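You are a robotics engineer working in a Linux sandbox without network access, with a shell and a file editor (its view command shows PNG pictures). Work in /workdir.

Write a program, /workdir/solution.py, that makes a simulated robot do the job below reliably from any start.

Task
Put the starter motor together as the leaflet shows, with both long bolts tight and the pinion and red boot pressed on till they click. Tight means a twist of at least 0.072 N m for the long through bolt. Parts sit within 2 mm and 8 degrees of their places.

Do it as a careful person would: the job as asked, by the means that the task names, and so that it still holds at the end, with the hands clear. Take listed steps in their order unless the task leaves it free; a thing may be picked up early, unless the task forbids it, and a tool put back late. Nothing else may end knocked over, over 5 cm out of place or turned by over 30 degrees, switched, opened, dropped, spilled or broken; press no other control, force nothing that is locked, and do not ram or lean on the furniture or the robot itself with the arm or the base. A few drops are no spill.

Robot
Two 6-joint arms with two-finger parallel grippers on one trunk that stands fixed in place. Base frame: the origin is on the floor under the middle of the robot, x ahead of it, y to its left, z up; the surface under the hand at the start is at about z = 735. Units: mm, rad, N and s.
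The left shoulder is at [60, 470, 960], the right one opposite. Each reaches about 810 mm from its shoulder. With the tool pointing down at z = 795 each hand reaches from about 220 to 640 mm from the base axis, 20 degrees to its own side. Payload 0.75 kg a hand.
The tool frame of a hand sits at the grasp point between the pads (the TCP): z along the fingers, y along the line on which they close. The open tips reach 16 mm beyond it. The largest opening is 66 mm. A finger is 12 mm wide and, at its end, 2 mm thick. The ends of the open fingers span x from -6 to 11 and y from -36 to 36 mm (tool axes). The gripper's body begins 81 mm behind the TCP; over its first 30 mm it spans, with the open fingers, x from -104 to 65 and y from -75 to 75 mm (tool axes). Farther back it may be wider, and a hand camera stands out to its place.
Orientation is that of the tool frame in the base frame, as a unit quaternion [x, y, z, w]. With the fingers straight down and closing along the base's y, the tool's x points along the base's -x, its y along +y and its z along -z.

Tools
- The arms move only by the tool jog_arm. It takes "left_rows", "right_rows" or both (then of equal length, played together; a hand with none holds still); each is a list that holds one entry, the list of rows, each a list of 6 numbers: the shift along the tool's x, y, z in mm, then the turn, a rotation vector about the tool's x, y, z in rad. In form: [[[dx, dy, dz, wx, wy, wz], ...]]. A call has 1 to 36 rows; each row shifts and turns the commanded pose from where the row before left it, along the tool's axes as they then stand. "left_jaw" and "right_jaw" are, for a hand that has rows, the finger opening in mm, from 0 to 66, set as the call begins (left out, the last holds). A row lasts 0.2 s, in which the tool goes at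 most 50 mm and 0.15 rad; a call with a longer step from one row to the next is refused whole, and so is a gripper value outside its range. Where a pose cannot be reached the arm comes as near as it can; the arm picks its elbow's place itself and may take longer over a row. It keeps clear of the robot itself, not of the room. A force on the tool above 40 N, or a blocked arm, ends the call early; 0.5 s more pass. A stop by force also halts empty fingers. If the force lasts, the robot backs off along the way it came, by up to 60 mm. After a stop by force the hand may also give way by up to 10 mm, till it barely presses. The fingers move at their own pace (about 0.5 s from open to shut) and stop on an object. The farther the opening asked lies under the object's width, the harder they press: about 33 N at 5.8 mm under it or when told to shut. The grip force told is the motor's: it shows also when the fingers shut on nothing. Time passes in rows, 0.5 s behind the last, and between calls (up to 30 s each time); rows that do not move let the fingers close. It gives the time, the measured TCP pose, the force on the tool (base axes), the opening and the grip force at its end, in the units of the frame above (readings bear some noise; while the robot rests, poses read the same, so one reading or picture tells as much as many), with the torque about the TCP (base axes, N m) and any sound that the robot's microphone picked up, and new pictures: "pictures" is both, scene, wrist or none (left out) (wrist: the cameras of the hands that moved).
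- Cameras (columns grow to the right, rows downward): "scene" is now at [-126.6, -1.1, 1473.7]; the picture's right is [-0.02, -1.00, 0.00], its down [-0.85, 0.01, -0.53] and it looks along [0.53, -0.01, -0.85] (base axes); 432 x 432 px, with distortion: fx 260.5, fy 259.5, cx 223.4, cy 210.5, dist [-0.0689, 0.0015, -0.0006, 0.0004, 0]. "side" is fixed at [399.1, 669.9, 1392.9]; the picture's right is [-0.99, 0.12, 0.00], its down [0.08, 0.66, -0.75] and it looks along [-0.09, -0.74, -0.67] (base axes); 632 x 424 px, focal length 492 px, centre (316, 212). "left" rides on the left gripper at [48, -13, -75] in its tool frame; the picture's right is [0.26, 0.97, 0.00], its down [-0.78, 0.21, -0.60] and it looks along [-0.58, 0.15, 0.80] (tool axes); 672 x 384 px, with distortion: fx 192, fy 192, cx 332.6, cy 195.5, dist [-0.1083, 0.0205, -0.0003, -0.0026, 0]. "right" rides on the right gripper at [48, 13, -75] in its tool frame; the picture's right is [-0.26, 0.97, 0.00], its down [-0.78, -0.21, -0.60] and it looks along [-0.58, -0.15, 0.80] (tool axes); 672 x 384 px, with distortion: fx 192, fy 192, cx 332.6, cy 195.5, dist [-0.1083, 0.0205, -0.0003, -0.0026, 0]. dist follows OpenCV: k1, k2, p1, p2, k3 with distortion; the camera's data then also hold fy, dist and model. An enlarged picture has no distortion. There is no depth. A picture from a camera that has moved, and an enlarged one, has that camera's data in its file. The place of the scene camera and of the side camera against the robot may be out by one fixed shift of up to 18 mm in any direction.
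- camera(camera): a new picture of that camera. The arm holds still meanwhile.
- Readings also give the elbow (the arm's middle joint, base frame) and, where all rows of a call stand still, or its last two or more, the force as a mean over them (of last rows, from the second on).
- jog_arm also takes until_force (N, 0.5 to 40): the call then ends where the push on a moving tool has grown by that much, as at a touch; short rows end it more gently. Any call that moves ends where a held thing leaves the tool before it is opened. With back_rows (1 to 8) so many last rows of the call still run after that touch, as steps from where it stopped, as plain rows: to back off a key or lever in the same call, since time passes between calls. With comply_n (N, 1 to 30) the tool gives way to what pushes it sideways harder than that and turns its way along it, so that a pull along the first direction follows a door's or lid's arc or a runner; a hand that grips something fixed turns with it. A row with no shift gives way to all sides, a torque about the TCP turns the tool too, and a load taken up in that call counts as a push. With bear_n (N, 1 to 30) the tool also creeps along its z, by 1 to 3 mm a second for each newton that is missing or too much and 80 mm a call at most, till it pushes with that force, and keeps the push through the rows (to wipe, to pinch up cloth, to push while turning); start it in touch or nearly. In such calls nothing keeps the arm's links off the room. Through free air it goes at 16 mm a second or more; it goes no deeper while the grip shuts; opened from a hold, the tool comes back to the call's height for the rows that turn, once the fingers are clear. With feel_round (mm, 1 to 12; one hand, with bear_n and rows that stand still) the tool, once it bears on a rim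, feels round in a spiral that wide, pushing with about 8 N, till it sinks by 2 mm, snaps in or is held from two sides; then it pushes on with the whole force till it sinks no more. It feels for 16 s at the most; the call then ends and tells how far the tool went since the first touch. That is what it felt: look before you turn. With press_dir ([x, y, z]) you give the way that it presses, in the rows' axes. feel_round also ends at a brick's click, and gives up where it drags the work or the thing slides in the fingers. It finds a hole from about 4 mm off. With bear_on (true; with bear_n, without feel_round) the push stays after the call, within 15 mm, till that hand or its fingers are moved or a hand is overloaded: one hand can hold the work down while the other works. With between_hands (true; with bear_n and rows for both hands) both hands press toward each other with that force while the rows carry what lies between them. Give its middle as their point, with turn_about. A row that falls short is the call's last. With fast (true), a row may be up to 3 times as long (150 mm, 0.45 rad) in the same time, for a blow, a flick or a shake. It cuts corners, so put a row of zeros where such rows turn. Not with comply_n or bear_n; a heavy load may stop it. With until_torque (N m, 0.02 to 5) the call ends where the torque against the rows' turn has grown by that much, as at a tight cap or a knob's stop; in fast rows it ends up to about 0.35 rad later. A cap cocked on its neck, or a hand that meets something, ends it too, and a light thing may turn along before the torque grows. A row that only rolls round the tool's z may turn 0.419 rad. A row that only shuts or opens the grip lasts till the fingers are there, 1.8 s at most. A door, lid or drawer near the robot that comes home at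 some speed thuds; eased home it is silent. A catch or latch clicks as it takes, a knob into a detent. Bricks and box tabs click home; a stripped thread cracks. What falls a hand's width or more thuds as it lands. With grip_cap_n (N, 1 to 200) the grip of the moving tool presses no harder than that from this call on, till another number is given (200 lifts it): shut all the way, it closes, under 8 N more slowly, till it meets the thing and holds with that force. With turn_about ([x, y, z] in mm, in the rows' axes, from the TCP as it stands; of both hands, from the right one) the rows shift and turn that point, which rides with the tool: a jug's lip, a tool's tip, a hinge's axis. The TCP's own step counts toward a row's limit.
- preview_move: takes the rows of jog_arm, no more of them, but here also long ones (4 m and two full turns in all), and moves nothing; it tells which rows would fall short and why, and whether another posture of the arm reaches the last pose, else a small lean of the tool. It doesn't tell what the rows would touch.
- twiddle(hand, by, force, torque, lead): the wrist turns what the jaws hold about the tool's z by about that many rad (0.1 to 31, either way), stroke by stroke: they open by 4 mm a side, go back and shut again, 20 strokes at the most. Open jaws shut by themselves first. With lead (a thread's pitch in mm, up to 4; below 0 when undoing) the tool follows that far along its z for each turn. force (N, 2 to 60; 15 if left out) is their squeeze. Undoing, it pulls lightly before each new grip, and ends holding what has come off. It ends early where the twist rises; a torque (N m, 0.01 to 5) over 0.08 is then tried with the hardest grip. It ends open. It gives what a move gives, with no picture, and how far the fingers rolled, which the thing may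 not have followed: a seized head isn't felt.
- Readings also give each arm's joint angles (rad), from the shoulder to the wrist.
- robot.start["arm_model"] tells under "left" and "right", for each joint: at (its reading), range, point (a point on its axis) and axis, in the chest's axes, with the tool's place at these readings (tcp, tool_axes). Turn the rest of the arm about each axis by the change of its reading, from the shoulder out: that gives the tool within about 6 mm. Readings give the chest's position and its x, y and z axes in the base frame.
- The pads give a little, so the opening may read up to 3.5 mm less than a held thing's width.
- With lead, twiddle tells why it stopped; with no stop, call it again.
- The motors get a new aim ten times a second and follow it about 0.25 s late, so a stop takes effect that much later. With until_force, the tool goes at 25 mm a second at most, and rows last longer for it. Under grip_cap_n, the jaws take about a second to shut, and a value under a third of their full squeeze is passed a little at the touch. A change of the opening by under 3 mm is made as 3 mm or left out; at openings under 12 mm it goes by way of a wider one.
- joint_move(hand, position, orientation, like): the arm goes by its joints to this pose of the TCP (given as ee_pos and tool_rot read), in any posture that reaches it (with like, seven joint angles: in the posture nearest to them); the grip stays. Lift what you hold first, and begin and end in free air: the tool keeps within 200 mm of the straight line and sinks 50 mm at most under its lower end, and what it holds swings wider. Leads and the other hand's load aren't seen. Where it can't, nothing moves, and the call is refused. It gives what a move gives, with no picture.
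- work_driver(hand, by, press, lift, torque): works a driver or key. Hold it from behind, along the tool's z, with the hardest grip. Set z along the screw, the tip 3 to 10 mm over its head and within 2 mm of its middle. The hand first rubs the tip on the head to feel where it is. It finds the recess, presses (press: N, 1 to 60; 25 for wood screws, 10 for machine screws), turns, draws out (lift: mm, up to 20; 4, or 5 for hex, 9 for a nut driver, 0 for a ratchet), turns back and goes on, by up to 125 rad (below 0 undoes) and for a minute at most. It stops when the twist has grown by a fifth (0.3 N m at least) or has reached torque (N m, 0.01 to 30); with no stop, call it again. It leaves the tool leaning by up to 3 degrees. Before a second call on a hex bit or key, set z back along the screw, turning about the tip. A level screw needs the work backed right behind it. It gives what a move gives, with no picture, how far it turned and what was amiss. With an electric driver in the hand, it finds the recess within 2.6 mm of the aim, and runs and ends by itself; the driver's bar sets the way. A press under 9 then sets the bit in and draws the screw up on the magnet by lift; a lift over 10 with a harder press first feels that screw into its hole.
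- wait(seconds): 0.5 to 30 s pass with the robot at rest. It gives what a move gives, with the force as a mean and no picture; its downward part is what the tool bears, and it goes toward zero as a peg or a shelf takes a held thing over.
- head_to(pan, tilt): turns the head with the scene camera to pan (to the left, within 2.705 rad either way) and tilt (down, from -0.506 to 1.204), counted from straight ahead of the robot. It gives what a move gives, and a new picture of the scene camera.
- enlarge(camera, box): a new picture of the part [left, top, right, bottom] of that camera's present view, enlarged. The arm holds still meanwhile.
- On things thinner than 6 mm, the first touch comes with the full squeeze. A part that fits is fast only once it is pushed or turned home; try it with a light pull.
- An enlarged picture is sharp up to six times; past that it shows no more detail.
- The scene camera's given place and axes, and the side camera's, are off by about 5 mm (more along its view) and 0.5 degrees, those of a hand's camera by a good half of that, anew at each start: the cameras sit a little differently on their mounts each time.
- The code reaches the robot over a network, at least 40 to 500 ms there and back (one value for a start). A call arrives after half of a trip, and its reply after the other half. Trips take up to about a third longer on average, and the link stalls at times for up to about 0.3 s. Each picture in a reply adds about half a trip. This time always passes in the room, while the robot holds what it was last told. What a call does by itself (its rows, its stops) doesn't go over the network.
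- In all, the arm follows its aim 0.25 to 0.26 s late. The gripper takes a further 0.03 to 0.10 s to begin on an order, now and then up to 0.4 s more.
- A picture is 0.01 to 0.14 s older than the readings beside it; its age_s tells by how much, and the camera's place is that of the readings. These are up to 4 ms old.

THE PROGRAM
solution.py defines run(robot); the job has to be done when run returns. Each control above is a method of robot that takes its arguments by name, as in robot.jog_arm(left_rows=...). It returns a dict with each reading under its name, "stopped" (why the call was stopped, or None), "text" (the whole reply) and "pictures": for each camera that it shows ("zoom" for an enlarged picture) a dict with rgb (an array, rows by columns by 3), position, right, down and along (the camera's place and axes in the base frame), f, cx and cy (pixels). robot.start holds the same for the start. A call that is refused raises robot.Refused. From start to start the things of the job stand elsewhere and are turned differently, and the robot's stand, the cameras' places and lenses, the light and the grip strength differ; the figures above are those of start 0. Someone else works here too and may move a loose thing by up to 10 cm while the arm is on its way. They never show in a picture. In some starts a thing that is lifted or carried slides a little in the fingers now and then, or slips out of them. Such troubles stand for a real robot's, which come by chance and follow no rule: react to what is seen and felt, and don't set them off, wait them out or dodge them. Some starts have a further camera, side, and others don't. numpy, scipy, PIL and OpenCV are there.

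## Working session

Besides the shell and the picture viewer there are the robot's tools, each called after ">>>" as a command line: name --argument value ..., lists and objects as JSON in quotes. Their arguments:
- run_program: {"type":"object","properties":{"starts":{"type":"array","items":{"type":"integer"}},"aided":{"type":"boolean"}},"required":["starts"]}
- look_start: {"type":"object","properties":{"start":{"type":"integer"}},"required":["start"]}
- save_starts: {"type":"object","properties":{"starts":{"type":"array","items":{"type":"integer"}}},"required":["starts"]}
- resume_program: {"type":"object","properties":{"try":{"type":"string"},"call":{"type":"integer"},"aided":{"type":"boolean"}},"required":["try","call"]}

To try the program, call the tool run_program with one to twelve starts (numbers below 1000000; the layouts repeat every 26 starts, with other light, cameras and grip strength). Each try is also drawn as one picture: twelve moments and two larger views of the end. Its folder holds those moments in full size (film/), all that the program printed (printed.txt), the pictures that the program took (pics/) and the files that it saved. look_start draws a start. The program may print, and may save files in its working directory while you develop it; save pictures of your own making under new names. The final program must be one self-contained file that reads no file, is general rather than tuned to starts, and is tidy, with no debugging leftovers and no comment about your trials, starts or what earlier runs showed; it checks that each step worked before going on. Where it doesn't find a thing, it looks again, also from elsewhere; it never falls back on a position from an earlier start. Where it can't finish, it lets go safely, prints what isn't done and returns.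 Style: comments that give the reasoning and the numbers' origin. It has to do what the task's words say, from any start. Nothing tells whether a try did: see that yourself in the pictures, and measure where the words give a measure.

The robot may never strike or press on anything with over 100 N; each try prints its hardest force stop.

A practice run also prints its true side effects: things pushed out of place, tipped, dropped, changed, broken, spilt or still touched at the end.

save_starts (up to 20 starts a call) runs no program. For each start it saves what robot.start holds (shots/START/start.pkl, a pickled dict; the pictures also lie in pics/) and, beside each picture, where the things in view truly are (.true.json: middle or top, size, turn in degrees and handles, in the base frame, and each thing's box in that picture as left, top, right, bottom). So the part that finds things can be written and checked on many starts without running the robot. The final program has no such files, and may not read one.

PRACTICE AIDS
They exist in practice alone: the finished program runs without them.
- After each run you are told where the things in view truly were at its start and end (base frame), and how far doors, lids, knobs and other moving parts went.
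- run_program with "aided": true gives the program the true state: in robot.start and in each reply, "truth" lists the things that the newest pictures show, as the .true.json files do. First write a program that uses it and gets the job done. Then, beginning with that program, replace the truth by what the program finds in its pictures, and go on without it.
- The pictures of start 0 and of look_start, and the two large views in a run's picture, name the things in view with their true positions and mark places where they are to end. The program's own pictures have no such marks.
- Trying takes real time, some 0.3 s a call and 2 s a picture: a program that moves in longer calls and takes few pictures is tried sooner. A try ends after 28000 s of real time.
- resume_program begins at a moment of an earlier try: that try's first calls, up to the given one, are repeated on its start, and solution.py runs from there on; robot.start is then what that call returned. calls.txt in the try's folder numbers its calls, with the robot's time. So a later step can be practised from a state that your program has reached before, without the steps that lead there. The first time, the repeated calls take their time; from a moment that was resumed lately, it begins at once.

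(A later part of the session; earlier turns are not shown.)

```bash
cd /workdir && cat src/f_parts.py src/g_room.py
```

```text
# ---------------------------------------------------------------------------
# The parts, measured on enlarged pictures. Each model stands on z = 0 the way
# up that it goes into the motor, whose axis is the bracket's z.
# ---------------------------------------------------------------------------

class Kind:
    """solids: the shape. paints: its colours, the most telling first. grips: (point between the
    fingertips, width, direction in which the fingers close or None for any). fold: how many
    turns about z look alike (0: any)."""

    def __init__(self, name, solids, paints, grips=(), fold=0):
        self.name, self.solids, self.paints, self.grips, self.fold = name, solids, paints, grips, fold
        self.cloud = surface(solids)
        self.height = self.cloud[:, 2].max()
        self.radius = np.hypot(self.cloud[:, 0], self.cloud[:, 1]).max()
        self.middle = Z * self.height / 2
        self.outline = self.cloud[ConvexHull(self.cloud).vertices]
        self.size = max(self.radius, self.height / 2)
        self.topples = self.height > self.radius


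def standing_poses(kind):
    return [spin(yaw * DEG) for yaw in (np.arange(0, 360 / kind.fold, 14) if kind.fold else [0])]


def rest_poses(kind):
    """The turns in which a kind can rest on a flat top."""
    poses = standing_poses(kind)
    if kind.topples:
        if kind is not HOUSING:  # which is alike at both ends
            poses += [pose(axes=rot(X * math.pi)) @ R for R in poses]
        poses += [spin(yaw * DEG) @ pose(axes=rot(Y * 90 * DEG)) @ spin(roll * DEG)
                  for yaw in range(0, 360, 18 if kind.size < 30 else 9) for roll in ((0, 90) if kind.fold == 2 else (0,))]
    return poses


def turned(outline, angle):
    return np.array(outline) @ rot(Z * angle)[:2, :2].T


def only_lines(hull, wanted):
    hull.lines, hull.creases = [line for line in hull.lines if wanted(line)], []
    return hull


# Colours against the board's wood, which takes out the light: log of red over green,
# of green over blue, and of brightness; then how far hue and brightness vary with shading.
WOOD, BENCH = (0, 0, -0.1, 0.08, 0.45), (-0.34, -0.43, -0.4, 0.08, 0.45)
PAPER, SILVER, STEEL = (-0.16, -0.27, 0.45, 0.08, 0.25), (-0.16, -0.27, 0.1, 0.06, 0.5), (-0.16, -0.27, -0.5, 0.07, 0.6)
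BLACK, BROWN, COPPER = (-0.1, -0.2, -1.3, 0.2, 0.35), (0.2, -0.08, -0.3, 0.07, 0.4), (0.45, 0.1, -0.2, 0.15, 0.5)
RED, ORANGE = (0.75, -0.22, -0.4, 0.2, 0.5), (0.6, -0.03, -0.3, 0.17, 0.5)
BRASS, DARK_BRASS = (0.03, 0.36, -0.1, 0.12, 0.4), (0.3, 0.8, -0.8, 0.25, 0.6)

EAR = 34.0  # from the motor's axis to each bolt, along the bracket's y
STUD = -40.0  # the terminal stud, along the bracket's x
BOX = 15.0  # the middle of each brush box, along the holder's y

BRACKET = Kind("end bracket", [
    Lathe([(4.4, 0, 0), (30, 0, 0), (30, 10.1), (25.1, 10.1, 0), (25.1, 16.6), (24.2, 17.4), (23.05, 17.4),
           (23.05, 6.8, 0), (13.7, 6.8, 0), (13.7, 12), (11.85, 12), (11.3, 11.3), (11.3, 7.5, 0), (4.95, 7.5),
           (4.4, 6.8)]),
    Lathe([(0, 6.8, 0), (6.95, 6.8), (6.95, 10.1), (3, 10.1, 0), (3, 21.5, 0), (2, 22.5), (0, 22.5, 0)], (STUD, 0)),
    only_lines(prism([(25, -17.9), (44.1, -30), (52, -27.9), (52, 27.9), (44.1, 30), (25, 17.9)], 0, 6.45),
               lambda line: line[:, 0].max() > 26 and line[:, 2].max() > 1),
    box(-48, -26, -8, 8, 0, 6.8, False),
    *(Lathe([(2.4, 0, 0), (6.83, 0, 0), (6.83, 10.5), (4.25, 10.5), (2.4, 8.7)], (0, y)) for y in (-EAR, EAR)),
    *(Lathe([(0, 6.8, 0), (1.97, 6.8, 0), (1.97, 17.2, 0), (1.13, 18.5), (0, 18.5, 0)], (x, 0)) for x in (-18, 18)),
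    *(circle(3.27, 6.45, (44.1, y)) for y in (-20, 20))],
    [SILVER], fold=1)

BEARING = Kind("bearing", [
    Lathe([(4, 0, 0), (11, 0), (11, 6), (10.49, 7), (9.34, 7), (6.09, 7), (4.7, 7), (4, 6.25)])],
    [RED, SILVER], [((0, 0, 3.2), 22, None)])

HOLDER = Kind("brush holder", [
    Lathe([(11.55, 0), (22.55, 0), (22.55, 2), (11.55, 2)]),
    *(circle(2.4, 2, (x, 0)) for x in (-18.1, 18.1)),
    *(box(-7.74, 7.74, s * 20.3, s * 21.3, 2, 9) for s in (-1, 1)),
    *(box(k * 6.74, k * 7.74, s * 8.7, s * 21.3, 2, 9) for s in (-1, 1) for k in (-1, 1))],
    [DARK_BRASS, BROWN],
    [((0, 0, 5.5), 42.6, 90 * DEG), ((0, BOX, 5.5), 15.5, 0), ((0, -BOX, 5.5), 15.5, 0)], fold=2)

BRUSH = Kind("brush", [
    Hull([(x * (6 - taper), y * (4.95 - taper), z) for x in (-1, 1) for y in (-1, 1)
          for taper, z in ((0.85, 0), (0, 2.2), (0, 11.5))]),
    Lathe([(0, 11.5, 0), (1.64, 11.5, 0), (1.64, 12.2), (0, 12.2, 0)])],
    [BLACK, STEEL], [((0, 0, 7.6), 12, 0), ((0, 0, 7.6), 9.9, 90 * DEG)], fold=2)

ARMATURE = Kind("armature", [
    Lathe([(0, 0, 0), (3.2, 0, 0), (3.88, 0.8), (3.88, 14.65, 0), (8, 14.65), (8, 25, 0), (15.37, 27.5, 0),
           (15.37, 30.5, 0), (17.5, 30.5), (17.5, 54.7), (15.37, 54.7, 0), (15.37, 58), (6.06, 62, 0), (6.06, 64.7),
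           (3.88, 64.7, 0), (3.88, 88), (3.1, 88, 0), (3.1, 99, 0), (2.1, 100), (0, 100, 0)])],
    [COPPER, STEEL], [((0, 0, 41), 35, None)])

RING = Kind("seal ring", [
    Lathe([(26.4, 0, 0), (28, 0, 0), (28.7, 0.8), (28.7, 2.1), (28, 2.9, 0), (26.4, 2.9, 0), (25.7, 2.1),
           (25.7, 0.8)])],
    [ORANGE], [((0, 0, -0.3), 57.4, None)])

HOUSING = Kind("housing", [
    Lathe([(25.66, 0, 0), (27, 0), (27, 56), (25.66, 56), (25.66, 44.5, 0), (20.4, 44.5), (19, 43, 0), (19, 13, 0),
           (20.4, 11.5, 0), (25.66, 11.5, 0)])],
    [BLACK], [((0, 0, 40), 54, None)])

SHIM = Kind("shim", [Lathe([(4.34, 0, 0), (8.95, 0, 0), (8.95, 1.6), (4.34, 1.6)])],
            [BRASS], [((0, 0, -0.8), 17.9, None)])

COVER = Kind("nose cover", [
    Lathe([(4.2, 0, 0), (24, 0, 0), (24, 4.7, 0), (28.3, 4.7), (28.3, 9.2), (12.2, 9.2, 0), (12.2, 21.3),
           (11.6, 22), (4.9, 22), (4.2, 21.3)]),
    *(Lathe([(2.6, 4.2, 0), (6.88, 4.2), (6.88, 9.85), (3.05, 9.85), (2.6, 9.4)], (0, y)) for y in (-EAR, EAR))],
    [SILVER], [((0, 0, 12.5), 24.4, None)], fold=2)

BOLT = Kind("through bolt", [
    Lathe([(0, 0, 0), (1.7, 0, 0), (2.23, 0.6), (2.23, 69.7, 0), (4.46, 69.7), (4.46, 73, 0), (3.31, 74), (0, 74, 0)])],
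    [SILVER], [((0, 0, 69), 8.9, None)])

PINION = Kind("pinion", [
    Lathe([(3.19, 0, 0), (8.68, 0, 0), (8.68, 10, 0), (5.67, 10), (5.67, 13), (3.87, 13), (3.19, 12.4)]),
    *(only_lines(prism(turned([(8.48, -1.96), (10.74, -1.27), (10.74, 1.27), (8.48, 1.96)], k * 40 * DEG), 0, 10),
                 lambda line: np.hypot(line[:, 0], line[:, 1]).max() > 10) for k in range(9))],
    [STEEL], [((0, 0, 4), 21.2, None)], fold=9)

BOOT = Kind("boot", [
    Lathe([(0, 12, 0), (3.33, 12, 0), (3.33, 1), (4.46, 0), (7.44, 0), (7.44, 12.8), (6.9, 15, 0), (5.6, 16.8, 0),
           (3.1, 18), (0, 18, 0)])],
    [RED], [((0, 0, 7), 14.9, None)])

# The parts board, with its top at z = 0: the bolts' block, the armature's stand and the ring's rails.
BOARD_SIZE = 145, 300  # half its depth and width
BOARD = box(-BOARD_SIZE[0], BOARD_SIZE[0], -BOARD_SIZE[1], BOARD_SIZE[1], -10, 0)
FIXTURES = [box(89, 111, -266, -194, 0, 50), box(86, 118, 104, 136, 0, 16),
            box(-58, -2, 239, 243, 0, 8), box(-58, -2, 267, 271, 0, 8)]
BOARD_THICKNESS = 10.0
# Where the board's rails and holes can hold a part's foot.
RESTS = {BEARING: [(-30, 100, 8)], HOLDER: [(-30, 175, 8)], RING: [(-30, 255, 8)], SHIM: [(-30, -95, 8)],
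         ARMATURE: [(102, 120, 4)], BOLT: [(100, -205, 0), (100, -255, 0)]}
# The leaflet is an A3 sheet that leans back by 25 degrees; the middle of its foot is the origin.
LEAFLET = Hull([(x, y, z) for x, z in ((-1, 0), (193, 0), (115, 270)) for y in (-215, 215)], False)


# ---------------------------------------------------------------------------
# What lies where, and ways for a hand that keep clear of it
# ---------------------------------------------------------------------------

BENCH_Z = 735.0  # the height given for the work surface; the arms are calibrated to it
BOARD_Z = BENCH_Z + BOARD_THICKNESS
PLATFORM = box(-400, 205, -700, 700, 700, 812, False)  # the robot's own base plate
FAR = 30.0  # clearances beyond this are not told apart


class Part:
    def __init__(self, kind):
        self.kind = kind
        self.T = None  # its pose, as last seen
        self.in_motor = None  # its pose in the bracket's frame, once it is fitted

    @property
    def body(self):
        return self.kind.solids, self.T

    @property
    def centre(self):
        return apply(self.T, self.kind.middle)


class Room:
    def __init__(self):
        self.parts = []
        self.board = None
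        self.walls = [PLATFORM]
        self.fixture_cloud = surface(FIXTURES, 3.5)
        self.clutter = np.zeros((0, 3))

    def cloud(self, without=()):
        """Points on everything that stands on the bench."""
        clouds = [apply(p.T, p.kind.cloud) for p in self.parts if p.T is not None and p not in without]
        if self.board is not None:
            clouds.append(apply(self.board, self.fixture_cloud))
        return np.vstack([self.clutter] + clouds)

    def bodies(self, without=(), near=None):
        """What can hide something near this point."""
        return [(FIXTURES, self.board)] + [p.body for p in self.parts if p.T is not None and p not in without
                                           and np.linalg.norm((p.centre - near)[:2]) < 90]

    def floor(self, points):
        """The height of board or bench under each point."""
        local = apply(inv(self.board), points) * [1, 1, 0] - Z
        return np.where(BOARD.distance(local.reshape(-1, 3)) < 0, BOARD_Z, BENCH_Z)

    def on_rest(self, kind, T):
        foot = apply(inv(self.board), T[:3, 3])
        return T[2, 2] > 0.95 and any(np.abs(foot - rest).max() < 7 and abs(foot[2] - rest[2]) < 3.5
                                      for rest in RESTS.get(kind, ()))

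    def lay(self, kind, R, view, pixel):
        """The pose, turned as R, of a thing that rests with its middle on this line of sight."""
        T = pose(view.at_height(pixel, BOARD_Z + kind.size / 2)[0]) @ R @ pose(-kind.middle)
        for _ in range(3):
            points = apply(T, kind.outline)
            middle = apply(T, kind.middle)
            T = pose(view.at_height(pixel, middle[2] - (points[:, 2] - self.floor(points)).min())[0] - middle) @ T
        return T

    def lies(self, kind, view, pixel):
        """All the ways in which a kind can rest on this line of sight."""
        turns = rest_poses(kind)
        x, y, _ = apply(inv(self.board), view.at_height(pixel, BOARD_Z + kind.size / 2)[0])
        # On the board's edge it may have tipped outward, onto the bench.
        for beyond, outward in ((abs(x) - BOARD_SIZE[0], X * np.sign(x)), (abs(y) - BOARD_SIZE[1], Y * np.sign(y))):
            if abs(beyond) < kind.radius + 8:
                hinge = np.cross(Z, self.board[:3, :3] @ outward)
                turns += [pose(axes=rot(hinge * tilt * DEG)) @ R for tilt in (18, 38) for R in standing_poses(kind)]
        return [self.lay(kind, R, view, pixel) for R in turns]

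    def headroom(self, points):
        """The least distance of the points from bench, board and walls."""
        least = min(points[:, 2].min() - BENCH_Z, *(wall.distance(points).min() for wall in self.walls))
        if self.board is not None:
            least = min(least, BOARD.distance(apply(inv(self.board), points)).min())
        return least

    def clearance(self, T, hulls, cloud):
        """The least distance of these solids, carried by the tool at T, from the room and the cloud."""
        least = min(FAR, self.headroom(apply(T, np.vstack([hull.corners for hull in hulls]))))
        local = apply(inv(T), cloud[np.abs(cloud[:, :2] - T[:2, 3]).max(1) < 220])
        for hull in hulls:
            close = local[local[:, 2] < hull.corners[:, 2].max() + least]
            close = close[((close > hull.corners.min(0) - least) & (close < hull.corners.max(0) + least)).all(1)]
            if len(close):
                least = min(least, hull.distance(close).min())
        return least

    def travel(self, arm, T, load=(), without=(), margin=12.0, **options):
        """Go to T by the lowest way that keeps the margin: up, across and down."""
        arm.find_aim()
        hulls, cloud, start = fingers(arm.width) + PALM + list(load), self.cloud(without), arm.tool
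        ends = [self.clearance(P, hulls, cloud) for P in (start, T)]

        def clear(angles, least):
            return all(self.clearance(arm.true_pose(q), hulls, cloud) >= least for q in angles)

        for rise in (0, 15, 30, 50, 75, 100, 130, 170, 220):
            level = min(start[2, 3], T[2, 3]) + rise
            high = [arm.within_reach(up(level - P[2, 3]) @ P) if level > P[2, 3] + 1 else P for P in (start, T)]
            rising = [] if high[0] is start else arm.line(high[0], pace=22)
            across = arm.sweep(rising[-1] if rising else arm.q, arm.solve(high[1]))
            between = [(a + b) / 2 for a, b in zip(across, across[1:])]
            if clear(across + between, min(margin, *(end + rise / 2 - 1 for end in ends))):
                sinking = [] if high[1] is T else arm.line(T, across[-1], pace=22)
                if clear(rising, min(ends[0], margin) - 2) and clear(sinking, min(ends[1], margin) - 2):
                    return arm.follow(rising + across + sinking, **options)
        raise Trouble(f"no clear way for the {arm.side} arm")

    def viewpoints(self, arm, point, distance, yaws, tilts, roll=0.0, margin=20.0, without=()):
        """Tool poses that point the fingers at a place from this far off, the easiest first."""
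        away = point - arm.shoulder
        poses = np.array([pose(point, hand_axes(math.atan2(away[1], away[0]) + yaw * DEG, tilt * DEG, roll * DEG))
                          @ pose((-12, 0, -TIP - distance)) for yaw in yaws for tilt in tilts])
        cost = arm.strain(poses) + [(yaw - yaws[0]) ** 2 / 900 + (tilt - tilts[0]) ** 2 / 100
                                    for yaw in yaws for tilt in tilts]
        cloud = self.cloud(without)
        for i in np.argsort(cost):
            if np.isfinite(cost[i]) and self.clearance(poses[i], fingers(66) + PALM, cloud) >= margin:
                yield cost[i], poses[i]

    def park(self, arm):
        """Off to its own side, out of the other arm's way and the head camera's sight."""
        place = arm.points[SHOULDER] + [260, 40 * np.sign(arm.shoulder[1]), 0]
        if np.linalg.norm(arm.tool[:3, 3] - place) > 40:
            self.travel(arm, pose(place, hand_axes(-0.3 * np.sign(arm.shoulder[1]), 0)), margin=25, jaw=66)
```

```bash
cd /workdir && cat src/j_plan.py; cat dev/pl.py
```

```text
# ---------------------------------------------------------------------------
# Choosing a grasp that suits both where a part lies and where it has to go
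# ---------------------------------------------------------------------------

class Grasp(NamedTuple):
    T: np.ndarray  # the tool in the part's frame
    point: np.ndarray  # between the fingertips, in the part's frame
    width: float
    lean: float  # of the fingers from the part's axis, in degrees

    @property
    def opening(self):
        """Leaves each finger 5 mm of room."""
        return min(self.width + 10, 66)


class Plan(NamedTuple):
    cost: float
    arm: Arm
    grasp: Grasp
    target: np.ndarray  # the part's pose where it is put down


@functools.lru_cache(maxsize=None)
def grasps(kind):
    """The fingers lean only about the line on which they close, so that their faces stay flat on the part."""
    found = []
    for point, width, direction in kind.grips:
        turns = np.arange(0, 360, 15) * DEG if direction is None else direction + np.array([0, math.pi])
        for lean in (0, 6, 12, 18, 24, 30, 36, 42, 45, 48):
            for side, turn in itertools.product((-1, 1) if lean else (1,), turns):
                axes = rot(Z * (turn - 90 * DEG)) @ hand_axes(0, side * lean * DEG)
                # A leaning fingertip has one corner low: it goes that much higher, and a little past the middle.
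                tip = point + Z * math.sin(2 * lean * DEG) + axes[:, 2] * [1, 1, 0] * min(3.0, 0.12 * width)
                T = pose(tip, axes) @ pose((-TIP_MIDDLE, 0, -TIP))
                if min(hull.distance(apply(inv(T), kind.cloud)).min() for hull in PALM) > 5:
                    found.append(Grasp(T, np.array(point, float), width, lean))
    return found


def look_alikes(kind, T):
    """The poses that count as T."""
    count = kind.fold if kind.fold in (1, 2) else 24
    return [T @ spin(2 * math.pi * k / count) for k in range(count)]


def approach(T):
    """The way nearest to straight up on which a part stays between the fingers of a tool at T."""
    return unit(Z - T[:3, 1] * T[2, 1])


def leeway(room, T, opening, cloud):
    """The room that the hand has on its way down to T, beyond the least it needs: the
    fingertips are placed to about 1 mm, and the palm swings a good deal more."""
    least = FAR
    for height in (0, 14, 35):
        P = pose(approach(T) * height) @ T
        least = min(least, room.clearance(P, fingers(opening), cloud) - 0.8, room.clearance(P, PALM, cloud) - 5)
        if least < 0:
            break
    return least


def plan_move(room, arms, part, source, targets, rise=0.0, most_lean=90):
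    """The easiest way to take a part from source to one of the targets, coming down from `rise`
    above it; None if no one grasp will do."""
    choices = [g for g in grasps(part.kind) if g.lean <= most_lean]
    in_part, cloud = np.array([g.T for g in choices]), room.cloud([part])
    picks, places = source @ in_part, np.array(targets)[:, None] @ in_part
    # The more a hand leans, the less of the part its fingers cover.
    leaning = sum((np.arccos(np.clip(-T[..., 2, 2], -1, 1)) / (28 * DEG)) ** 2 for T in (picks, places))
    costs = np.array([arm.strain(picks) + arm.strain(up(30) @ picks) + 1.5 * arm.strain(places)
                      + 0.5 * arm.strain(up(rise) @ places) + leaning for arm in arms])
    clouds = [cloud[np.linalg.norm((cloud - T[:3, 3])[:, :2], axis=1) < 230] for T in (source, targets[0])]
    known, best = {}, None

    def room_at(T, opening, cloud):
        key = (T.round(1) + 0).tobytes(), opening
        if key not in known:
            known[key] = leeway(room, T, opening, cloud)
        return known[key]

    for index in np.argsort(costs, axis=None):
        a, t, g = np.unravel_index(index, costs.shape)
        cost, grasp = costs[a, t, g], choices[g]
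        if not np.isfinite(cost) or (best and cost > best.cost):
            break
        least = room_at(picks[g], grasp.opening, clouds[0])
        if least >= 0:
            spare = least, room_at(places[t, g], min(grasp.width + RELEASE, 66), clouds[1])
            cost += sum(max(0, 3 - s) / 2 for s in spare)
            if spare[1] >= 0 and (best is None or cost < best.cost):
                best = Plan(cost, arms[a], grasp, targets[t])
    return best


RELEASE = 5.0  # by how much the fingers open to let go


def free_spots(room, part, near):
    """Places on the board with nothing within 60 mm, the nearest first."""
    grid = apply(room.board, [(x, y, 0) for x in range(-100, 121, 20) for y in range(-260, 261, 20)])
    cloud = room.cloud([part])[::7, :2]
    space = np.array([np.linalg.norm(cloud - p[:2], axis=1).min() for p in grid]) - part.kind.radius
    cost = np.linalg.norm(grid - near, axis=1) / 100 + np.maximum(60 - space, 0) / 8
    return grid[np.argsort(cost)]


def plan_detour(room, arms, part, targets, rise, most_lean):
    """Where no one grasp will do: a first move to a free spot, from which a second one will."""
    kind, best = part.kind, None
    standing = [look_alikes(kind, R) for R in standing_poses(kind)[::2]]
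    lying = [[R @ spin(k * 90 * DEG) for k in range(4)] for R in rest_poses(kind)[::3] if abs(R[2, 2]) < 0.5]
    # A long thing is not stood on its end; one that is upside down is first laid on its side.
    upside_down = part.T[2, 2] < -0.5
    ways = lying if upside_down or kind.height > 2.5 * kind.radius else standing
    spots = []
    for spot in free_spots(room, part, (part.centre + targets[0][:3, 3]) / 2):
        if all(np.linalg.norm(spot - other) > 70 for other in spots):
            spots.append(spot)
            for turns in ways:
                poses = [pose(spot - Z * apply(R, kind.outline - kind.middle)[:, 2].min()) @ R @ pose(-kind.middle) for R in turns]
                first = plan_move(room, arms, part, part.T, poses)
                second = first and plan_move(room, arms, part, first.target, targets, rise, most_lean)
                if first and (second or upside_down):
                    cost = first.cost + (second.cost if second else 100)
                    best = min(best or first._replace(cost=np.inf), first._replace(cost=cost), key=lambda plan: plan.cost)
            if best or len(spots) == 4:
                return best
exec(open('/workdir/dev/sc.py').read())
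from layouts import things
class Rb: pass
for s in map(int,sys.argv[1:]):
    r=Rb(); r.start=pickle.load(open(f'shots/{s}/start.pkl','rb')); job=Job(r); room=job.room
    P=true_parts(things(s)); room.parts=P; job.bracket=[p for p in P if p.kind is BRACKET][0]; job.bracket.in_motor=np.eye(4); room.board=job.bracket.T@pose([-27,0,0])
    room.clutter=apply(room.board,box(-122,-88,-165,-48,0,33).cloud(5))
    out=[]; t0=time.time()
    for st in STEPS:
        c=[p for p in P if p.kind is st.kind and p.in_motor is None]
        if not c: continue
        p=max(c,key=lambda p:p.centre[1]); tg=look_alikes(st.kind,job.course(st,st.drop))
        pl=plan_move(room,job.arms,p,p.T,tg,st.clear+9,st.most_lean); tag=''
        if not pl: pl=plan_detour(room,job.arms,p,tg,st.clear+9,st.most_lean); tag='*'
        out.append(st.kind.name.split()[-1][:3]+tag+(':NONE' if not pl else ':%s%d/%.0f'%(pl.arm.side[0],pl.grasp.lean,pl.cost)))
        p.in_motor=pose(st.seat); p.T=job.bracket.T@p.in_motor
    print(s,*out,'%.0fs'%(time.time()-t0))
```

```bash
cd /workdir && cat src/k_work.py
```

```text
# ---------------------------------------------------------------------------
# The leaflet's steps
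# ---------------------------------------------------------------------------

class Step(NamedTuple):
    kind: Kind
    seat: tuple  # where its foot belongs, in the bracket's frame
    guide: Kind  # the part that it has to get into or over
    mouth: float  # how high over the seat it gets to the first tight place
    clear: float  # how high over the seat it is clear of all the rest
    drop: float  # from how high over the seat it may be let go
    squeeze: float  # N
    most_lean: float = 48


STEPS = [
    Step(BEARING, (0, 0, 7.5), BRACKET, 4.5, 16, 2.9, 20),
    Step(HOLDER, (0, 0, 12), BRACKET, 6.5, 12, 1.5, 15),
    Step(BRUSH, (0, BOX, 14), HOLDER, 7, 10, 1.8, 15, 30),
    Step(BRUSH, (0, -BOX, 14), HOLDER, 7, 14, 1.8, 15, 30),
    Step(ARMATURE, (0, 0, 0), BRACKET, 14.5, 27, 1.0, 200),
    Step(RING, (0, 0, 10.1), BRACKET, 7.3, 92, 2.5, 3),
    Step(HOUSING, (0, 0, 13), ARMATURE, 35, 88, 1.0, 200),
    Step(SHIM, (0, 0, 64.7), ARMATURE, 35.3, 38, 3.0, 10),
    Step(COVER, (0, 0, 64.3), ARMATURE, 35.7, 37, 1.0, 200),
    Step(BOLT, (0, EAR, 4.5), COVER, 69.7, 72, 8.0, 20),
    Step(BOLT, (0, -EAR, 4.5), COVER, 69.7, 75, 8.0, 20),
    Step(PINION, (0, 0, 88), ARMATURE, 12, 13, 5.0, 200),
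    Step(BOOT, (STUD, 0, 10.1), BRACKET, 12.4, 14, 5.0, 20)]
# The large and the plain are looked for first, so that the small are not mistaken for bits of them.
SEARCH_ORDER = [BRACKET, COVER, HOUSING, ARMATURE, BOOT, RING, HOLDER, BEARING, SHIM, BOLT, PINION, BRUSH]
SEEN = 0.38  # a part is there if this share of its edges is; true fits give 0.45 to 0.7


class Hold:
    """A part in a hand."""

    def __init__(self, arm, part, grasp):
        self.arm, self.part, self.grasp = arm, part, grasp
        self.in_tool = inv(arm.tool) @ part.T
        # The fingers have drawn it to their middle.
        self.in_tool[1, 3] -= apply(self.in_tool, grasp.point)[1]

    @property
    def T(self):
        return self.arm.tool @ self.in_tool

    @property
    def hull(self):
        kind = self.part.kind
        ends = [(kind.radius * math.cos(a), kind.radius * math.sin(a), z)
                for a in np.arange(12) * 30 * DEG for z in (0, kind.height)]
        return Hull(apply(self.in_tool, ends), False)

    def tool_for(self, T):
        return T @ inv(self.in_tool)


class Job:
    def __init__(self, robot):
        self.robot, self.room = robot, Room()
        self.arms = [Arm(robot, side) for side in ("left", "right")]
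        self.bracket = Part(BRACKET)
        self.room.parts = [self.bracket] + [Part(step.kind) for step in STEPS]
        self.misses = []  # (kind, place) where a close look did not find it
        self.scene = self.hold = None

    # -- finding

    def get_ready(self):
        for arm in self.arms:
            self.room.park(arm)
        self.scene = View(self.robot.head_to(pan=0.0, tilt=0.9)["pictures"]["scene"])
        survey = Survey(overview(self.robot, "scene", self.scene))
        board = survey.board()
        if board.share < SEEN:
            raise Trouble("the parts board is not in sight")
        # The board lies level on the bench and its size is known: that corrects the camera's given place.
        self.room.board = pose([*board.T[:2, 3], BOARD_Z]) @ spin(heading(board.T))
        for view in (self.scene, survey.view):
            view.T = self.room.board @ inv(board.T) @ view.T
        leaflet = survey.leaflet()
        if leaflet is not None:
            self.room.walls.append(Hull(apply(leaflet, LEAFLET.corners), False))
        self.take_stock(survey)
        if self.bracket.T is None:
            raise Trouble("the end bracket is not in sight")
        self.bracket.T = pose([*self.bracket.T[:2, 3], BOARD_Z]) @ spin(heading(self.bracket.T))
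        self.bracket.in_motor = np.eye(4)
        for arm in self.arms:
            self.use(arm)
            calibrate(arm, self.room, self.bracket)

    def use(self, arm):
        for other in self.arms:
            if other is not arm:
                self.room.park(other)

    def missed(self, kind, place):
        return sum(k is kind and np.linalg.norm(p - place) < 12 for k, p in self.misses)

    def take_stock(self, survey, only=None):
        """Place the loose parts by a survey, or only this one."""
        room = self.room
        wanted = [only] if only else [p for p in room.parts if p.in_motor is None]
        for part in room.parts:
            if part.T is not None and part not in wanted:
                survey.take(part.body, 2)
        for part in sorted(wanted, key=lambda p: SEARCH_ORDER.index(p.kind)):
            part.T = next((T for score, share, T in survey.candidates(part.kind, room)
                           if score > 0.03 and self.missed(part.kind, apply(T, part.kind.middle)) < 2), None)
            if part.T is not None:
                survey.take(part.body, 2)
        if not only:
            for body in [p.body for p in room.parts if p.T is not None] + [(FIXTURES, room.board), (room.walls, np.eye(4))]:
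                survey.take(body, 6)
            room.clutter = survey.clutter()

    def search(self, part):
        """Look over the bench from the head; failing that, from the hands, which see behind things."""
        for arm in self.arms:
            self.room.park(arm)
        self.take_stock(Survey(overview(self.robot, "scene", self.scene)))
        for x, y in itertools.product((70, -40), (150, -150, 300, 0, -300)):
            if part.T is not None:
                return
            arm, spot = self.viewpoint(apply(self.room.board, (x, y, 0)), 150, 0)
            self.room.travel(arm, spot, jaw=66)
            view = arm.view_of(self.robot.camera(camera=arm.side)["pictures"][arm.side])
            survey = Survey(overview(self.robot, arm.side, view))
            survey.take(view.hand, 3)
            self.take_stock(survey, part)

    def viewpoint(self, point, distance, yaw, arms=None):
        """The arm and pose that look at a point most easily; the other arm makes way."""
        yaws, tilts = [yaw + d for d in (0, -25, 25, -50, 50)], [12, 6, 18, 24, 30, 36, 42, 48]
        for farther in (0, 30, 60):
            spots = [(*spot, arm) for arm in arms or self.arms
                     for spot in itertools.islice(self.room.viewpoints(arm, point, distance + farther, yaws, tilts), 1)]
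            if spots:
                _, T, arm = min(spots, key=lambda spot: spot[0])
                self.use(arm)
                return arm, T
        raise Trouble("a place is out of both hands' sight")

    def surroundings(self, view, part):
        return [view.hand] + self.room.bodies([part], part.centre)

    def frame(self, part, T, margin):
        """Points to frame what shows of a part at T."""
        points = apply(T, part.kind.outline)
        if part.kind is BOLT and self.room.on_rest(BOLT, T):
            points = apply(T, [Z * 55, Z * BOLT.height])
        return (points[:, None] + margin * CUBE_DIRECTIONS).reshape(-1, 3)

    def locate(self, part):
        """Find out from close by how a loose part lies."""
        for _ in range(6):
            if part.T is None:
                self.search(part)
            if part.T is None:
                break
            top = np.r_[part.centre[:2], apply(part.T, part.kind.outline)[:, 2].max()]
            arm, spot = self.viewpoint(top, 45, 50 * self.missed(part.kind, part.centre))
            self.room.travel(arm, spot, jaw=66)
            view = arm.look(self.frame(part, part.T, 16))
            fit = recognise(part.kind, part.T, view, self.room, self.surroundings(view, part), 15)
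            note("locate", part.kind, view, fit)
            if fit.share > SEEN:
                part.T = fit.T
                return
            self.misses.append((part.kind, part.centre))
            part.T = None
        raise Trouble(f"the {part.kind.name} is not to be found")

    # -- picking up

    def pick(self, part, plan, squeeze):
        arm, grasp, kind = plan.arm, plan.grasp, part.kind
        self.use(arm)
        T = part.T @ grasp.T
        tips = apply(T, (TIP_MIDDLE, 0, TIP))
        above = min(apply(part.T, kind.outline)[:, 2].max() - tips[2], 25) + 9
        self.room.travel(arm, pose(approach(T) * above) @ T, margin=10, jaw=grasp.opening)
        # A last look, from almost where the hand will grip, takes out the arm's own errors.
        view = arm.look(self.frame(part, part.T, 6))
        others = self.surroundings(view, part)
        fit = match(kind.solids, [part.T], view, 5, [3, 3, 3, 0.01, 0.01, 0.05], others, start=5.5)
        note("pregrasp", kind, view, fit)
        if fit.share < SEEN:
            raise Trouble(f"the {kind.name} is not where it was")
        part.T = fit.T if kind.fold else fit.T @ spin(heading(inv(fit.T) @ part.T))
        T, point = part.T @ grasp.T, apply(inv(grasp.T), grasp.point)
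        arm.go(pose(approach(T) * above / 2) @ T)
        arm.go(T)
        arm.settle(T, point, across=0.9, along=0.6, tries=6)
        note("grasp", kind, miss=apply(arm.tool, point) - apply(T, point))
        arm.set_jaw(0, rows=1, grip_cap_n=squeeze)
        arm.set_jaw(0, rows=3)
        note("shut", kind, width=arm.width)
        if not grasp.width - 5 < arm.width < grasp.width + 2:
            raise Trouble(f"the fingers shut to {arm.width:.1f} mm on the {kind.name}")
        self.hold = Hold(arm, part, grasp)
        lift = 56 if kind is BOLT and self.room.on_rest(kind, part.T) else 18
        part.T = None
        arm.go(up(lift) @ arm.tool)
        self.check_hold()

    def check_hold(self):
        """See how the part sits in the fingers; it may have slid since the last look."""
        hold = self.hold
        arm, kind = hold.arm, hold.part.kind
        if arm.width < hold.grasp.width - 5:
            raise Trouble(f"the {kind.name} has left the fingers")
        view = arm.look(self.frame(hold.part, hold.T, 4))
        others = [view.hand] + self.room.bodies([hold.part], hold.T[:3, 3])
        # Between flat fingers it can shift along them and swing about the closing line, but little else.
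        axes = np.kron(np.eye(2), arm.tool[:3, :3])
        grip = apply(hold.T, hold.grasp.point)
        solids = [Placed(solid, pose(-hold.grasp.point)) for solid in kind.solids]
        T = pose(grip, hold.T[:3, :3])
        spread = axes @ np.diag(np.square([2, 0.5, 2, 0.02, 0.05, 0.03])) @ axes.T
        fit = match(solids, [T], view, 2.5, spread, others, start=5.5)
        if fit.share < SEEN + 0.07:
            swings = [pose(grip, rot(axes[:3, 1] * a * DEG) @ T[:3, :3]) for a in range(-36, 37, 6)]
            fit = max(fit, match(solids, swings, view, 8, 4 * spread, others, 3), key=lambda f: f.evidence)
        fit = fit._replace(T=fit.T @ pose(-hold.grasp.point))
        note("hold", kind, view, fit, change=gap(hold.in_tool, inv(view.tool) @ fit.T))
        if fit.share < SEEN - 0.08:
            raise Trouble(f"the {kind.name} is not seen in the fingers")
        hold.in_tool = inv(view.tool) @ fit.T

    # -- the motor

    @property
    def fitted(self):
        return [p for p in self.room.parts if p.in_motor is not None]

    def guide(self, step):
        return next(p for p in self.fitted if p.kind is step.guide)

    def sight_motor(self, arm, point, guide=None):
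        """Take the motor's place afresh from a picture of what lies round this point of it."""
        view = arm.look(np.vstack([ball(point, 24), ball(self.bracket.centre, 30)]))
        hidden = [view.hand] + ([(self.hold.part.kind.solids, self.hold.T)] if self.hold else [])
        hidden += self.room.bodies(self.fitted, point)
        solids = [Placed(solid, p.in_motor) for p in self.fitted for solid in p.kind.solids]
        level = pose(self.bracket.T[:3, 3]) @ spin(heading(self.bracket.T))
        fit = match(solids, [level], view, 3, [2, 2, 2, 0.004, 0.004, 0.02], hidden, start=4)
        note("motor", BRACKET, view, fit, solids=solids, change=gap(self.bracket.T, fit.T))
        if fit.share < 0.3:
            raise Trouble("the motor is not where it was")
        for part in self.fitted:
            part.T = fit.T @ part.in_motor
        if guide is not None and guide is not self.bracket:
            self.refit(guide, view, hidden)
        return view

    def refit(self, part, view, hidden):
        """A fitted part has some play: the armature leans in its bearing, the others shift and turn."""
        spread = [0.2, 0.2, 0.2, 0.012, 0.012, 0.01] if part.kind is ARMATURE else [0.4, 0.4, 0.2, 0.003, 0.003, 0.02]
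        fit = fit_edges(part.kind.solids, part.T, [view], spread, hidden + [p.body for p in self.fitted if p is not part], 5.5)
        note("refit", part.kind, view, fit, change=gap(part.T, fit.T))
        if fit.share > SEEN and fit.length > 100:
            part.T, part.in_motor = fit.T, inv(self.bracket.T) @ fit.T

    def course(self, step, height):
        """The pose of a step's part at this height over its seat."""
        guide, seat = self.guide(step), np.array(step.seat, float)
        # The guide's mouth may lie off its ideal place; the armature gives way as the part goes down.
        mouth = (*seat[:2], 100 if step.guide is ARMATURE else 0)
        off = apply(guide.in_motor, mouth) - mouth
        if step.guide is COVER:
            off = apply(guide.in_motor @ spin(-round(heading(guide.in_motor) / math.pi) * math.pi), mouth) - mouth
        share = min(max(height, 0) / step.mouth, 1) if step.guide is ARMATURE else 1
        turn = wrap(heading(guide.in_motor), math.pi) if step.guide is HOLDER else 0
        return self.bracket.T @ pose(seat + off * [share, share, 0] + Z * height) @ spin(turn)

    def aim(self, T):
        """The tool pose that puts the held part at T, or at what counts as T, with the least turn."""
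        kind = self.hold.part.kind
        turn = heading(inv(T) @ self.hold.T)
        return self.hold.tool_for(T @ spin(turn - wrap(turn, 2 * math.pi / kind.fold) if kind.fold in (1, 2) else turn))

    def height(self, step):
        return apply(inv(self.bracket.T), self.hold.T[:3, 3])[2] - step.seat[2]

    def lower(self, step):
        """Go down in short moves, which keep the push under 8 N, until the part goes no farther."""
        arm = self.hold.arm
        while True:
            height = self.height(step)
            arm.go(self.aim(self.course(step, max(height - 6, -3.5))), free=False)
            note("lower", step.kind, h=self.height(step), off=gap(self.course(step, self.height(step)), self.hold.T)[:2], F=arm.force)
            if self.height(step) > height - 0.8 or self.height(step) < 0.3:
                return self.height(step)

    def insert(self, step, plan):
        hold, arm = self.hold, self.hold.arm
        turn = spin(heading(inv(self.course(step, 0)) @ plan.target))
        self.room.travel(arm, hold.tool_for(self.course(step, step.clear + 9) @ turn), [hold.hull], margin=8)
        height = step.clear + 9
        for attempt in range(8):
            self.check_hold()
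            self.sight_motor(arm, self.course(step, min(height, step.mouth))[:3, 3], self.guide(step))
            if attempt == 0:
                arm.go(self.aim(self.course(step, step.clear + 3)))
                height = step.mouth + 3.5
                arm.go(self.aim(self.course(step, height)))
                continue
            arm.settle(self.aim(self.course(step, height)), hold.in_tool[:3, 3], across=0.5, along=1.5)
            note("settled", step.kind, off=gap(self.course(step, height), hold.T))
            reached = self.lower(step)
            if reached < step.drop:
                return
            height = reached + 3.5
            arm.go(self.aim(self.course(step, height + 1)))
        raise Trouble(f"the {step.kind.name} does not go in")

    def let_go(self):
        """Take the push off, open a little and leave upward."""
        hold, arm = self.hold, self.hold.arm
        arm.follow([arm.q], free=False)
        hold.part.T, self.hold = hold.T, None
        arm.set_jaw(min(hold.grasp.width + RELEASE, 66), grip_cap_n=200)
        tips = apply(arm.tool, (TIP_MIDDLE, 0, TIP))
        above = min(apply(hold.part.T, hold.part.kind.outline)[:, 2].max() - tips[2], 25) + 6
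        arm.go(pose(approach(arm.tool) * above) @ arm.tool)
        arm.go(up(15) @ arm.tool, jaw=66)

    def inspect(self, step, part, arm):
        """How far the part lies from its seat: sideways, in height, and in tilt."""
        self.sight_motor(arm, part.centre)
        view = arm.look(self.frame(part, part.T, 6))
        others = self.surroundings(view, part)
        seated = self.course(step, 0)
        seated = seated @ spin(heading(inv(seated) @ part.T))
        fit = match(part.kind.solids, [seated, part.T], view, 2, [1.5, 1.5, 2, 0.03, 0.03, 0.05], others, start=5.5)
        note("inspect", part.kind, view, fit, off=gap(pose(step.seat), inv(self.bracket.T) @ fit.T))
        part.T = fit.T
        return fit

    def assemble(self, step):
        part = min((p for p in self.room.parts if p.kind is step.kind and p.in_motor is None),
                   key=lambda p: np.inf if p.T is None else -p.centre[1])
        for _ in range(4):
            self.locate(part)
            targets = look_alikes(step.kind, self.course(step, step.drop))
            plan = plan_move(self.room, self.arms, part, part.T, targets, step.clear + 9, step.most_lean)
            if plan:
                break
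            plan = plan_detour(self.room, self.arms, part, targets, step.clear + 9, step.most_lean)
            if not plan:
                raise Trouble(f"there is no way to take hold of the {step.kind.name}")
            note("detour", step.kind, cost=plan.cost, arm=plan.arm.side, lean=plan.grasp.lean)
            self.pick(part, plan, step.squeeze)
            self.put_down(plan.target)
        note("plan", step.kind, cost=plan.cost, arm=plan.arm.side, lean=plan.grasp.lean)
        self.pick(part, plan, step.squeeze)
        self.insert(step, plan)
        self.let_go()
        self.inspect(step, part, plan.arm)
        part.in_motor = inv(self.bracket.T) @ part.T

    def put_down(self, T):
        hold = self.hold
        self.room.travel(hold.arm, hold.tool_for(up(14) @ T), [hold.hull], margin=8)
        self.check_hold()
        for height in (6, 1, -4):
            hold.arm.go(hold.tool_for(up(height) @ T), free=height > 3)
        self.let_go()
```

```bash
cd /workdir && cat src/c_view.py src/h_calibrate.py
```

```text
# ---------------------------------------------------------------------------
# Pictures, and fitting a model's edges to them
# ---------------------------------------------------------------------------

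def camera_pose(picture):
    axes = np.c_[picture["right"], picture["down"], picture["along"]]
    return pose(picture["position"], Rotation.from_matrix(axes).as_matrix())


class View:
    """A picture and the pose T of the camera that took it."""

    def __init__(self, picture, T=None):
        self.rgb = picture["rgb"]
        self.height, self.width = self.rgb.shape[:2]
        self.f = np.array([picture["f"], picture.get("fy", picture["f"])], float)
        self.centre = np.array([picture["cx"], picture["cy"]], float)
        self.dist = picture.get("dist")
        self.T = camera_pose(picture) if T is None else T
        self._slopes = {}

    @property
    def eye(self):
        return self.T[:3, 3]

    @property
    def matrix(self):
        return np.array([[self.f[0], 0, self.centre[0]], [0, self.f[1], self.centre[1]], [0, 0, 1]])

    def reduced(self, factor):
        """The same view with fewer pixels."""
        rgb = cv2.resize(self.rgb, None, fx=factor, fy=factor, interpolation=cv2.INTER_AREA)
        (f, fy), (cx, cy) = self.f * factor, (self.centre + 0.5) * factor - 0.5
        return View({"rgb": rgb, "f": f, "fy": fy, "cx": cx, "cy": cy, "dist": self.dist}, self.T)

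    def project(self, points):
        local = (np.asarray(points, float) - self.eye) @ self.T[:3, :3]
        xy = local[..., :2] / np.maximum(local[..., 2:], 1e-3)
        if self.dist is not None:
            k1, k2, p1, p2, k3 = self.dist
            x, y = xy[..., 0], xy[..., 1]
            r2 = np.minimum(x * x + y * y, 6.0)
            g = 1 + r2 * (k1 + r2 * (k2 + r2 * k3))
            xy = np.stack([x * g + 2 * p1 * x * y + p2 * (r2 + 2 * x * x),
                           y * g + p1 * (r2 + 2 * y * y) + 2 * p2 * x * y], -1)
        return xy * self.f + self.centre

    def rays(self, pixels):
        xy = (np.asarray(pixels, float).reshape(-1, 2) - self.centre) / self.f
        if self.dist is not None:
            xy = cv2.undistortPoints(xy[:, None], np.eye(3), np.asarray(self.dist, float))[:, 0]
        return unit(np.c_[xy, np.ones(len(xy))] @ self.T[:3, :3].T)

    def at_height(self, pixels, z):
        rays = self.rays(pixels)
        return self.eye + rays * (z - self.eye[2]) / rays[:, 2:]

    def mask(self, body, others=()):
        """The pixels that show this body."""
        solids, T = body
        corners = self.project(apply(T, np.vstack([solid.bounds for solid in solids])))
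        low, high = (np.clip(c, 0, [self.width, self.height]).astype(int) for c in (corners.min(0), corners.max(0) + 1))
        pixels = np.stack(np.meshgrid(*map(np.arange, low, high)), -1).reshape(-1, 2)
        rays = self.rays(pixels)
        seen = pixels[depth_along([body], self.eye, rays) < depth_along(others, self.eye, rays)]
        mask = np.zeros((self.height, self.width), bool)
        mask[seen[:, 1], seen[:, 0]] = True
        return mask

    def shows(self, points, margin=0):
        u, v = np.moveaxis(self.project(points), -1, 0)
        ahead = (np.asarray(points, float) - self.eye) @ self.T[:3, 2] > 5
        return ahead & (u >= margin) & (v >= margin) & (u < self.width - 1 - margin) & (v < self.height - 1 - margin)

    def scale(self, point):
        """Pixels per mm at a point."""
        return self.f[0] / max((point - self.eye) @ self.T[:3, 2], 5.0)

    def slopes(self, blur):
        """The colour gradient as a tensor (xx, xy, yy). It is taken on a log
        scale, so that it does not depend on the light, with colour counted
        double, since shading and wood grain change brightness more than hue."""
        if blur not in self._slopes:
            log = np.log(cv2.GaussianBlur(self.rgb.astype(np.float32), (0, 0), blur) + 25)
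            grey = log.mean(2, keepdims=True)
            log = grey + 2 * (log - grey)
            gx, gy = (cv2.Scharr(log, cv2.CV_32F, *d) * (blur / 32) for d in ((1, 0), (0, 1)))
            self._slopes[blur] = np.dstack([(gx * gx).mean(2), (gx * gy).mean(2), (gy * gy).mean(2)])
        return self._slopes[blur]

    def strength(self, pixels, normals, blur):
        """How much the picture changes across edges with these normals, less
        what it changes along them. pixels: (edges, trials, 2)."""
        pixels = pixels.astype(np.float32)
        t = cv2.remap(self.slopes(blur), pixels[..., 0], pixels[..., 1], cv2.INTER_LINEAR)
        nx, ny = normals[:, :1].astype(np.float32), normals[:, 1:].astype(np.float32)
        across = t[..., 0] * nx * nx + 2 * t[..., 1] * nx * ny + t[..., 2] * ny * ny
        along = t[..., 0] + t[..., 2] - across
        return np.sqrt(np.maximum(across - 4 * along, 0))


# A step of some 7 % in brightness gives this strength; grain stays well under it.
EDGE_LEVEL = 0.025
# A model laid on the wrong thing finds about this share of its edges.
CHANCE = 0.2


def edge_pixels(view, T, points, tangents):
    world = apply(T, points)
    pixels = view.project(world)
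    run = unit(view.project(world + 0.05 * tangents @ T[:3, :3].T) - pixels)
    return pixels, np.c_[-run[:, 1], run[:, 0]]


def saturate(strength):
    return strength ** 2 / (strength ** 2 + EDGE_LEVEL ** 2)


def nearest_edges(view, pixels, normals, reach, blur):
    """For each edge point: the offset along its normal to the likeliest edge
    in the picture within about `reach` pixels, and a weight for it."""
    offsets = np.arange(-math.ceil(2.5 * reach + 1), math.ceil(2.5 * reach + 1) + 0.1, 0.5)
    s = view.strength(pixels[:, None] + offsets[None, :, None] * normals[:, None], normals, blur)
    left, mid, right = s[:, :-2], s[:, 1:-1], s[:, 2:]
    peak = (mid > left) & (mid >= right)
    where = offsets[1:-1] + 0.25 * (left - right) / np.minimum(left - 2 * mid + right, -1e-9) * peak
    weight = peak * saturate(mid) * np.exp(-0.5 * (where / reach) ** 2)
    total = weight.sum(1) + 1e-9
    return (weight * where).sum(1) / total, total / (total + 0.3)


def best_shift(view, pixels, normals, radius, step, blur):
    """The shift of the whole outline that lays it best on edges, and its score."""
    ticks = np.arange(-math.ceil(radius / step), math.ceil(radius / step) + 1) * step
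    shifts = np.stack(np.meshgrid(ticks, ticks), -1).reshape(-1, 2)
    shifts = shifts[np.linalg.norm(shifts, axis=1) <= radius + step / 2][:32000]
    score = saturate(view.strength(pixels[:, None] + shifts[None], normals, blur)).mean(0)
    return shifts[score.argmax()], score.max()


def pixel_jacobian(view, world, normals, pivot):
    """How far each edge point moves along its normal for each part of a step."""
    base = view.project(world)
    gradient = np.stack([((view.project(world + 0.01 * d) - base) * normals).sum(1) for d in (X, Y, Z)], 1) / 0.01
    return np.hstack([gradient, np.cross(world - pivot, gradient)])


class Fit(NamedTuple):
    T: np.ndarray
    share: float  # of the model's visible edges, found in the picture
    length: float  # of those edges, in pixels
    covariance: np.ndarray

    @property
    def evidence(self):
        """Edges found count for the pose, edges missed against it."""
        return (self.share - CHANCE) * self.length


def fit_edges(solids, T, views, spread, others=(), start=4.0, anchor=None):
    """Refine the pose T of a body on the edges in the views. spread: how far
    (3 mm, 3 rad, along the world's axes) the pose may lie from the anchor; start: how many pixels."""
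    anchor = T if anchor is None else anchor
    prior = np.diag(1 / np.square(spread)) if np.ndim(spread) == 1 else np.linalg.inv(spread)
    reaches = [r for r in (12.0, 8.0, 5.5, 4.0, 2.8, 2.0, 1.4, 1.0) if r <= start] + [0.8]
    for stage, reach in enumerate(reaches):
        if stage % 3 == 0:
            edges = [visible_edges(solids, T, v, 3 / v.scale(T[:3, 3]), others) for v in views]
        for _ in range(2):
            H, g, found = prior.copy(), prior @ gap(T, anchor), np.zeros(0)
            for view, (points, tangents) in zip(views, edges):
                if len(points) < 8:
                    continue
                pixels, normals = edge_pixels(view, T, points, tangents)
                offset, weight = nearest_edges(view, pixels, normals, reach, 1.0 if reach < 3 else 2.0)
                J = pixel_jacobian(view, apply(T, points), normals, T[:3, 3])
                # Neighbouring points err together, so each counts as if 1.5 px unsure.
                w = weight / max(1.5, reach) ** 2
                H += J.T @ (J * w[:, None])
                g += J.T @ (w * offset)
                found = np.r_[found, weight]
            T = nudge(T, np.linalg.solve(H, g))
    return Fit(T, found.sum() / max(len(found), 1), 3 * len(found), np.linalg.inv(H))


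def slide_to_edges(solids, T, view, radius, others=()):
    """Move T across the line of sight, by up to radius mm, to where its edges fit best."""
    scale = view.scale(T[:3, 3])
    points, tangents = visible_edges(solids, T, view, 5 / scale, others)
    if len(points) < 8:
        return T, -np.inf
    every = max(1, len(points) // 250)
    pixels, normals = edge_pixels(view, T, points[::every], tangents[::every])
    step = max(1.5, radius * scale / 30)
    shift, score = best_shift(view, pixels, normals, radius * scale, step, 2.0 if step < 3 else 3.0)
    centre = apply(T, points.mean(0))
    old, new = view.rays([view.project(centre), view.project(centre) + shift])
    return nudge(T, np.r_[(new - old) * np.linalg.norm(centre - view.eye), 0, 0, 0]), (score - 1.5 * CHANCE) * len(points)


def match(solids, guesses, view, doubt, spread, others, keep=2, start=8):
    """The best fit that comes of these guesses, each up to `doubt` mm off across the view."""
    slid = sorted((slide_to_edges(solids, T, view, doubt, others) for T in guesses), key=lambda s: -s[1])
    best = max((fit_edges(solids, T, [view], spread, others, start) for T, _ in slid[:keep]), key=lambda fit: fit.evidence)
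    return fit_edges(solids, best.T, [view], spread, others, 2)


# ---------------------------------------------------------------------------
# Calibration: each hand's camera on its own fingertips, each arm on the bracket
# ---------------------------------------------------------------------------

def calibrate_mount(arm):
    """Find where the camera sits on the hand. The fingertips are one rigid model per opening,
    so each picture is fitted as if the camera had been moved to put its finger at opening 0."""
    pictures = []
    for opening in (66, 24):
        arm.set_jaw(opening)
        for side in (-1, 1):
            frame = zoom_frame(View(arm.lens, arm.mount), ball([4, side * (arm.width / 2 + 2), 6], 15))
            picture = arm.robot.enlarge(camera=arm.side, box=frame)["pictures"]["zoom"]
            pictures.append((picture, side, arm.width))
    arm.set_jaw(66)
    return fit_mount(arm, pictures)


def fit_mount(arm, pictures):
    best = None
    for depth in (-5, 0, 5):
        # Each fingertip's apparent place gives a line on which the camera lies.
        A, b, shares = np.eye(3) / 5 ** 2, arm.told_mount[:3, 3] / 5 ** 2, []
        for picture, side, opening in pictures:
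            view, tip = View(picture, arm.told_mount), [fingers(opening)[0 if side < 0 else 3]]
            T = pose(unit(np.array([TIP_MIDDLE, 0, TIP]) - view.eye) * depth)
            T, _ = slide_to_edges(tip, T, view, 7)
            T, share, _, cover = fit_edges(tip, T, [view], [3, 3, 3, 1e-4, 1e-4, 1e-4], start=5.5)
            weight = np.linalg.inv(cover[:3, :3] + 0.1 ** 2 * np.eye(3)) * (share > 0.3)
            A, b = A + weight, b + weight @ (view.eye - T[:3, 3])
            shares.append(share)
        if best is None or np.mean(shares) > best[0]:
            best = np.mean(shares), np.linalg.solve(A, b)
    arm.mount = pose(best[1], arm.told_mount[:3, :3])
    return best[0]


def fit_errors(arm, sights, target):
    """The arm's errors that best explain where its camera saw the target from each posture."""
    def misfit(x):
        errors = x * ERROR_SPREAD
        # The model leaves about 0.3 mm and 3 mrad unexplained.
        return np.r_[np.ravel([gap(target, arm.true_pose(q, errors) @ arm.mount @ seen) / np.repeat([0.3, 0.003], 3)
                               for q, seen in sights]), x]

    result = least_squares(misfit, arm.errors / ERROR_SPREAD, loss="soft_l1", f_scale=2.0, max_nfev=12)
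    arm.errors = result.x * ERROR_SPREAD
    return np.abs(result.fun[:-len(ERROR_SPREAD)]).max()


# Yaw, tilt and roll of the hand (degrees): wide apart, so that they tell the joints' errors apart.
CALIBRATION_VIEWS = [(0, 15, 0), (0, 35, 0), (-50, 20, -15), (-60, 0, 15), (60, 0, -15), (50, 25, 15), (0, 0, 0)]


def calibrate(arm, room, bracket):
    """Before this the hand may be 30 mm off, so the first looks are from well above."""
    sights = []
    for yaw, tilt, roll in CALIBRATION_VIEWS:
        rough = len(sights) < 2
        spots = (spot for distance in ((130, 160) if rough else (70, 100, 130)) for spot in room.viewpoints(
            arm, bracket.centre, distance, [yaw, yaw / 2], range(tilt, 55, 5), roll, FAR if rough else 20))
        _, spot = next(spots, (None, None))
        if spot is None:
            continue
        room.travel(arm, spot, margin=FAR if rough else 20)
        if arm.mount is arm.told_mount:
            calibrate_mount(arm)
        doubt = 45 if not sights else 12
        view = arm.look(ball(bracket.centre, 48 + doubt / 2))
        others = [view.hand] + room.bodies([bracket], bracket.centre)
        T, share, *_ = match(BRACKET.solids, [bracket.T @ spin(a * DEG) for a in ((-8, -4, 0, 4, 8) if rough else (0,))],
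                         view, doubt, [20, 20, 20, 0.1, 0.1, 0.1], others)
        if share > 0.35:
            sights.append((view.q, inv(view.T) @ T))
            fit_errors(arm, sights, bracket.T)
    if len(sights) < 4:
        raise Trouble(f"the {arm.side} hand does not see the bracket")
    return sights
```

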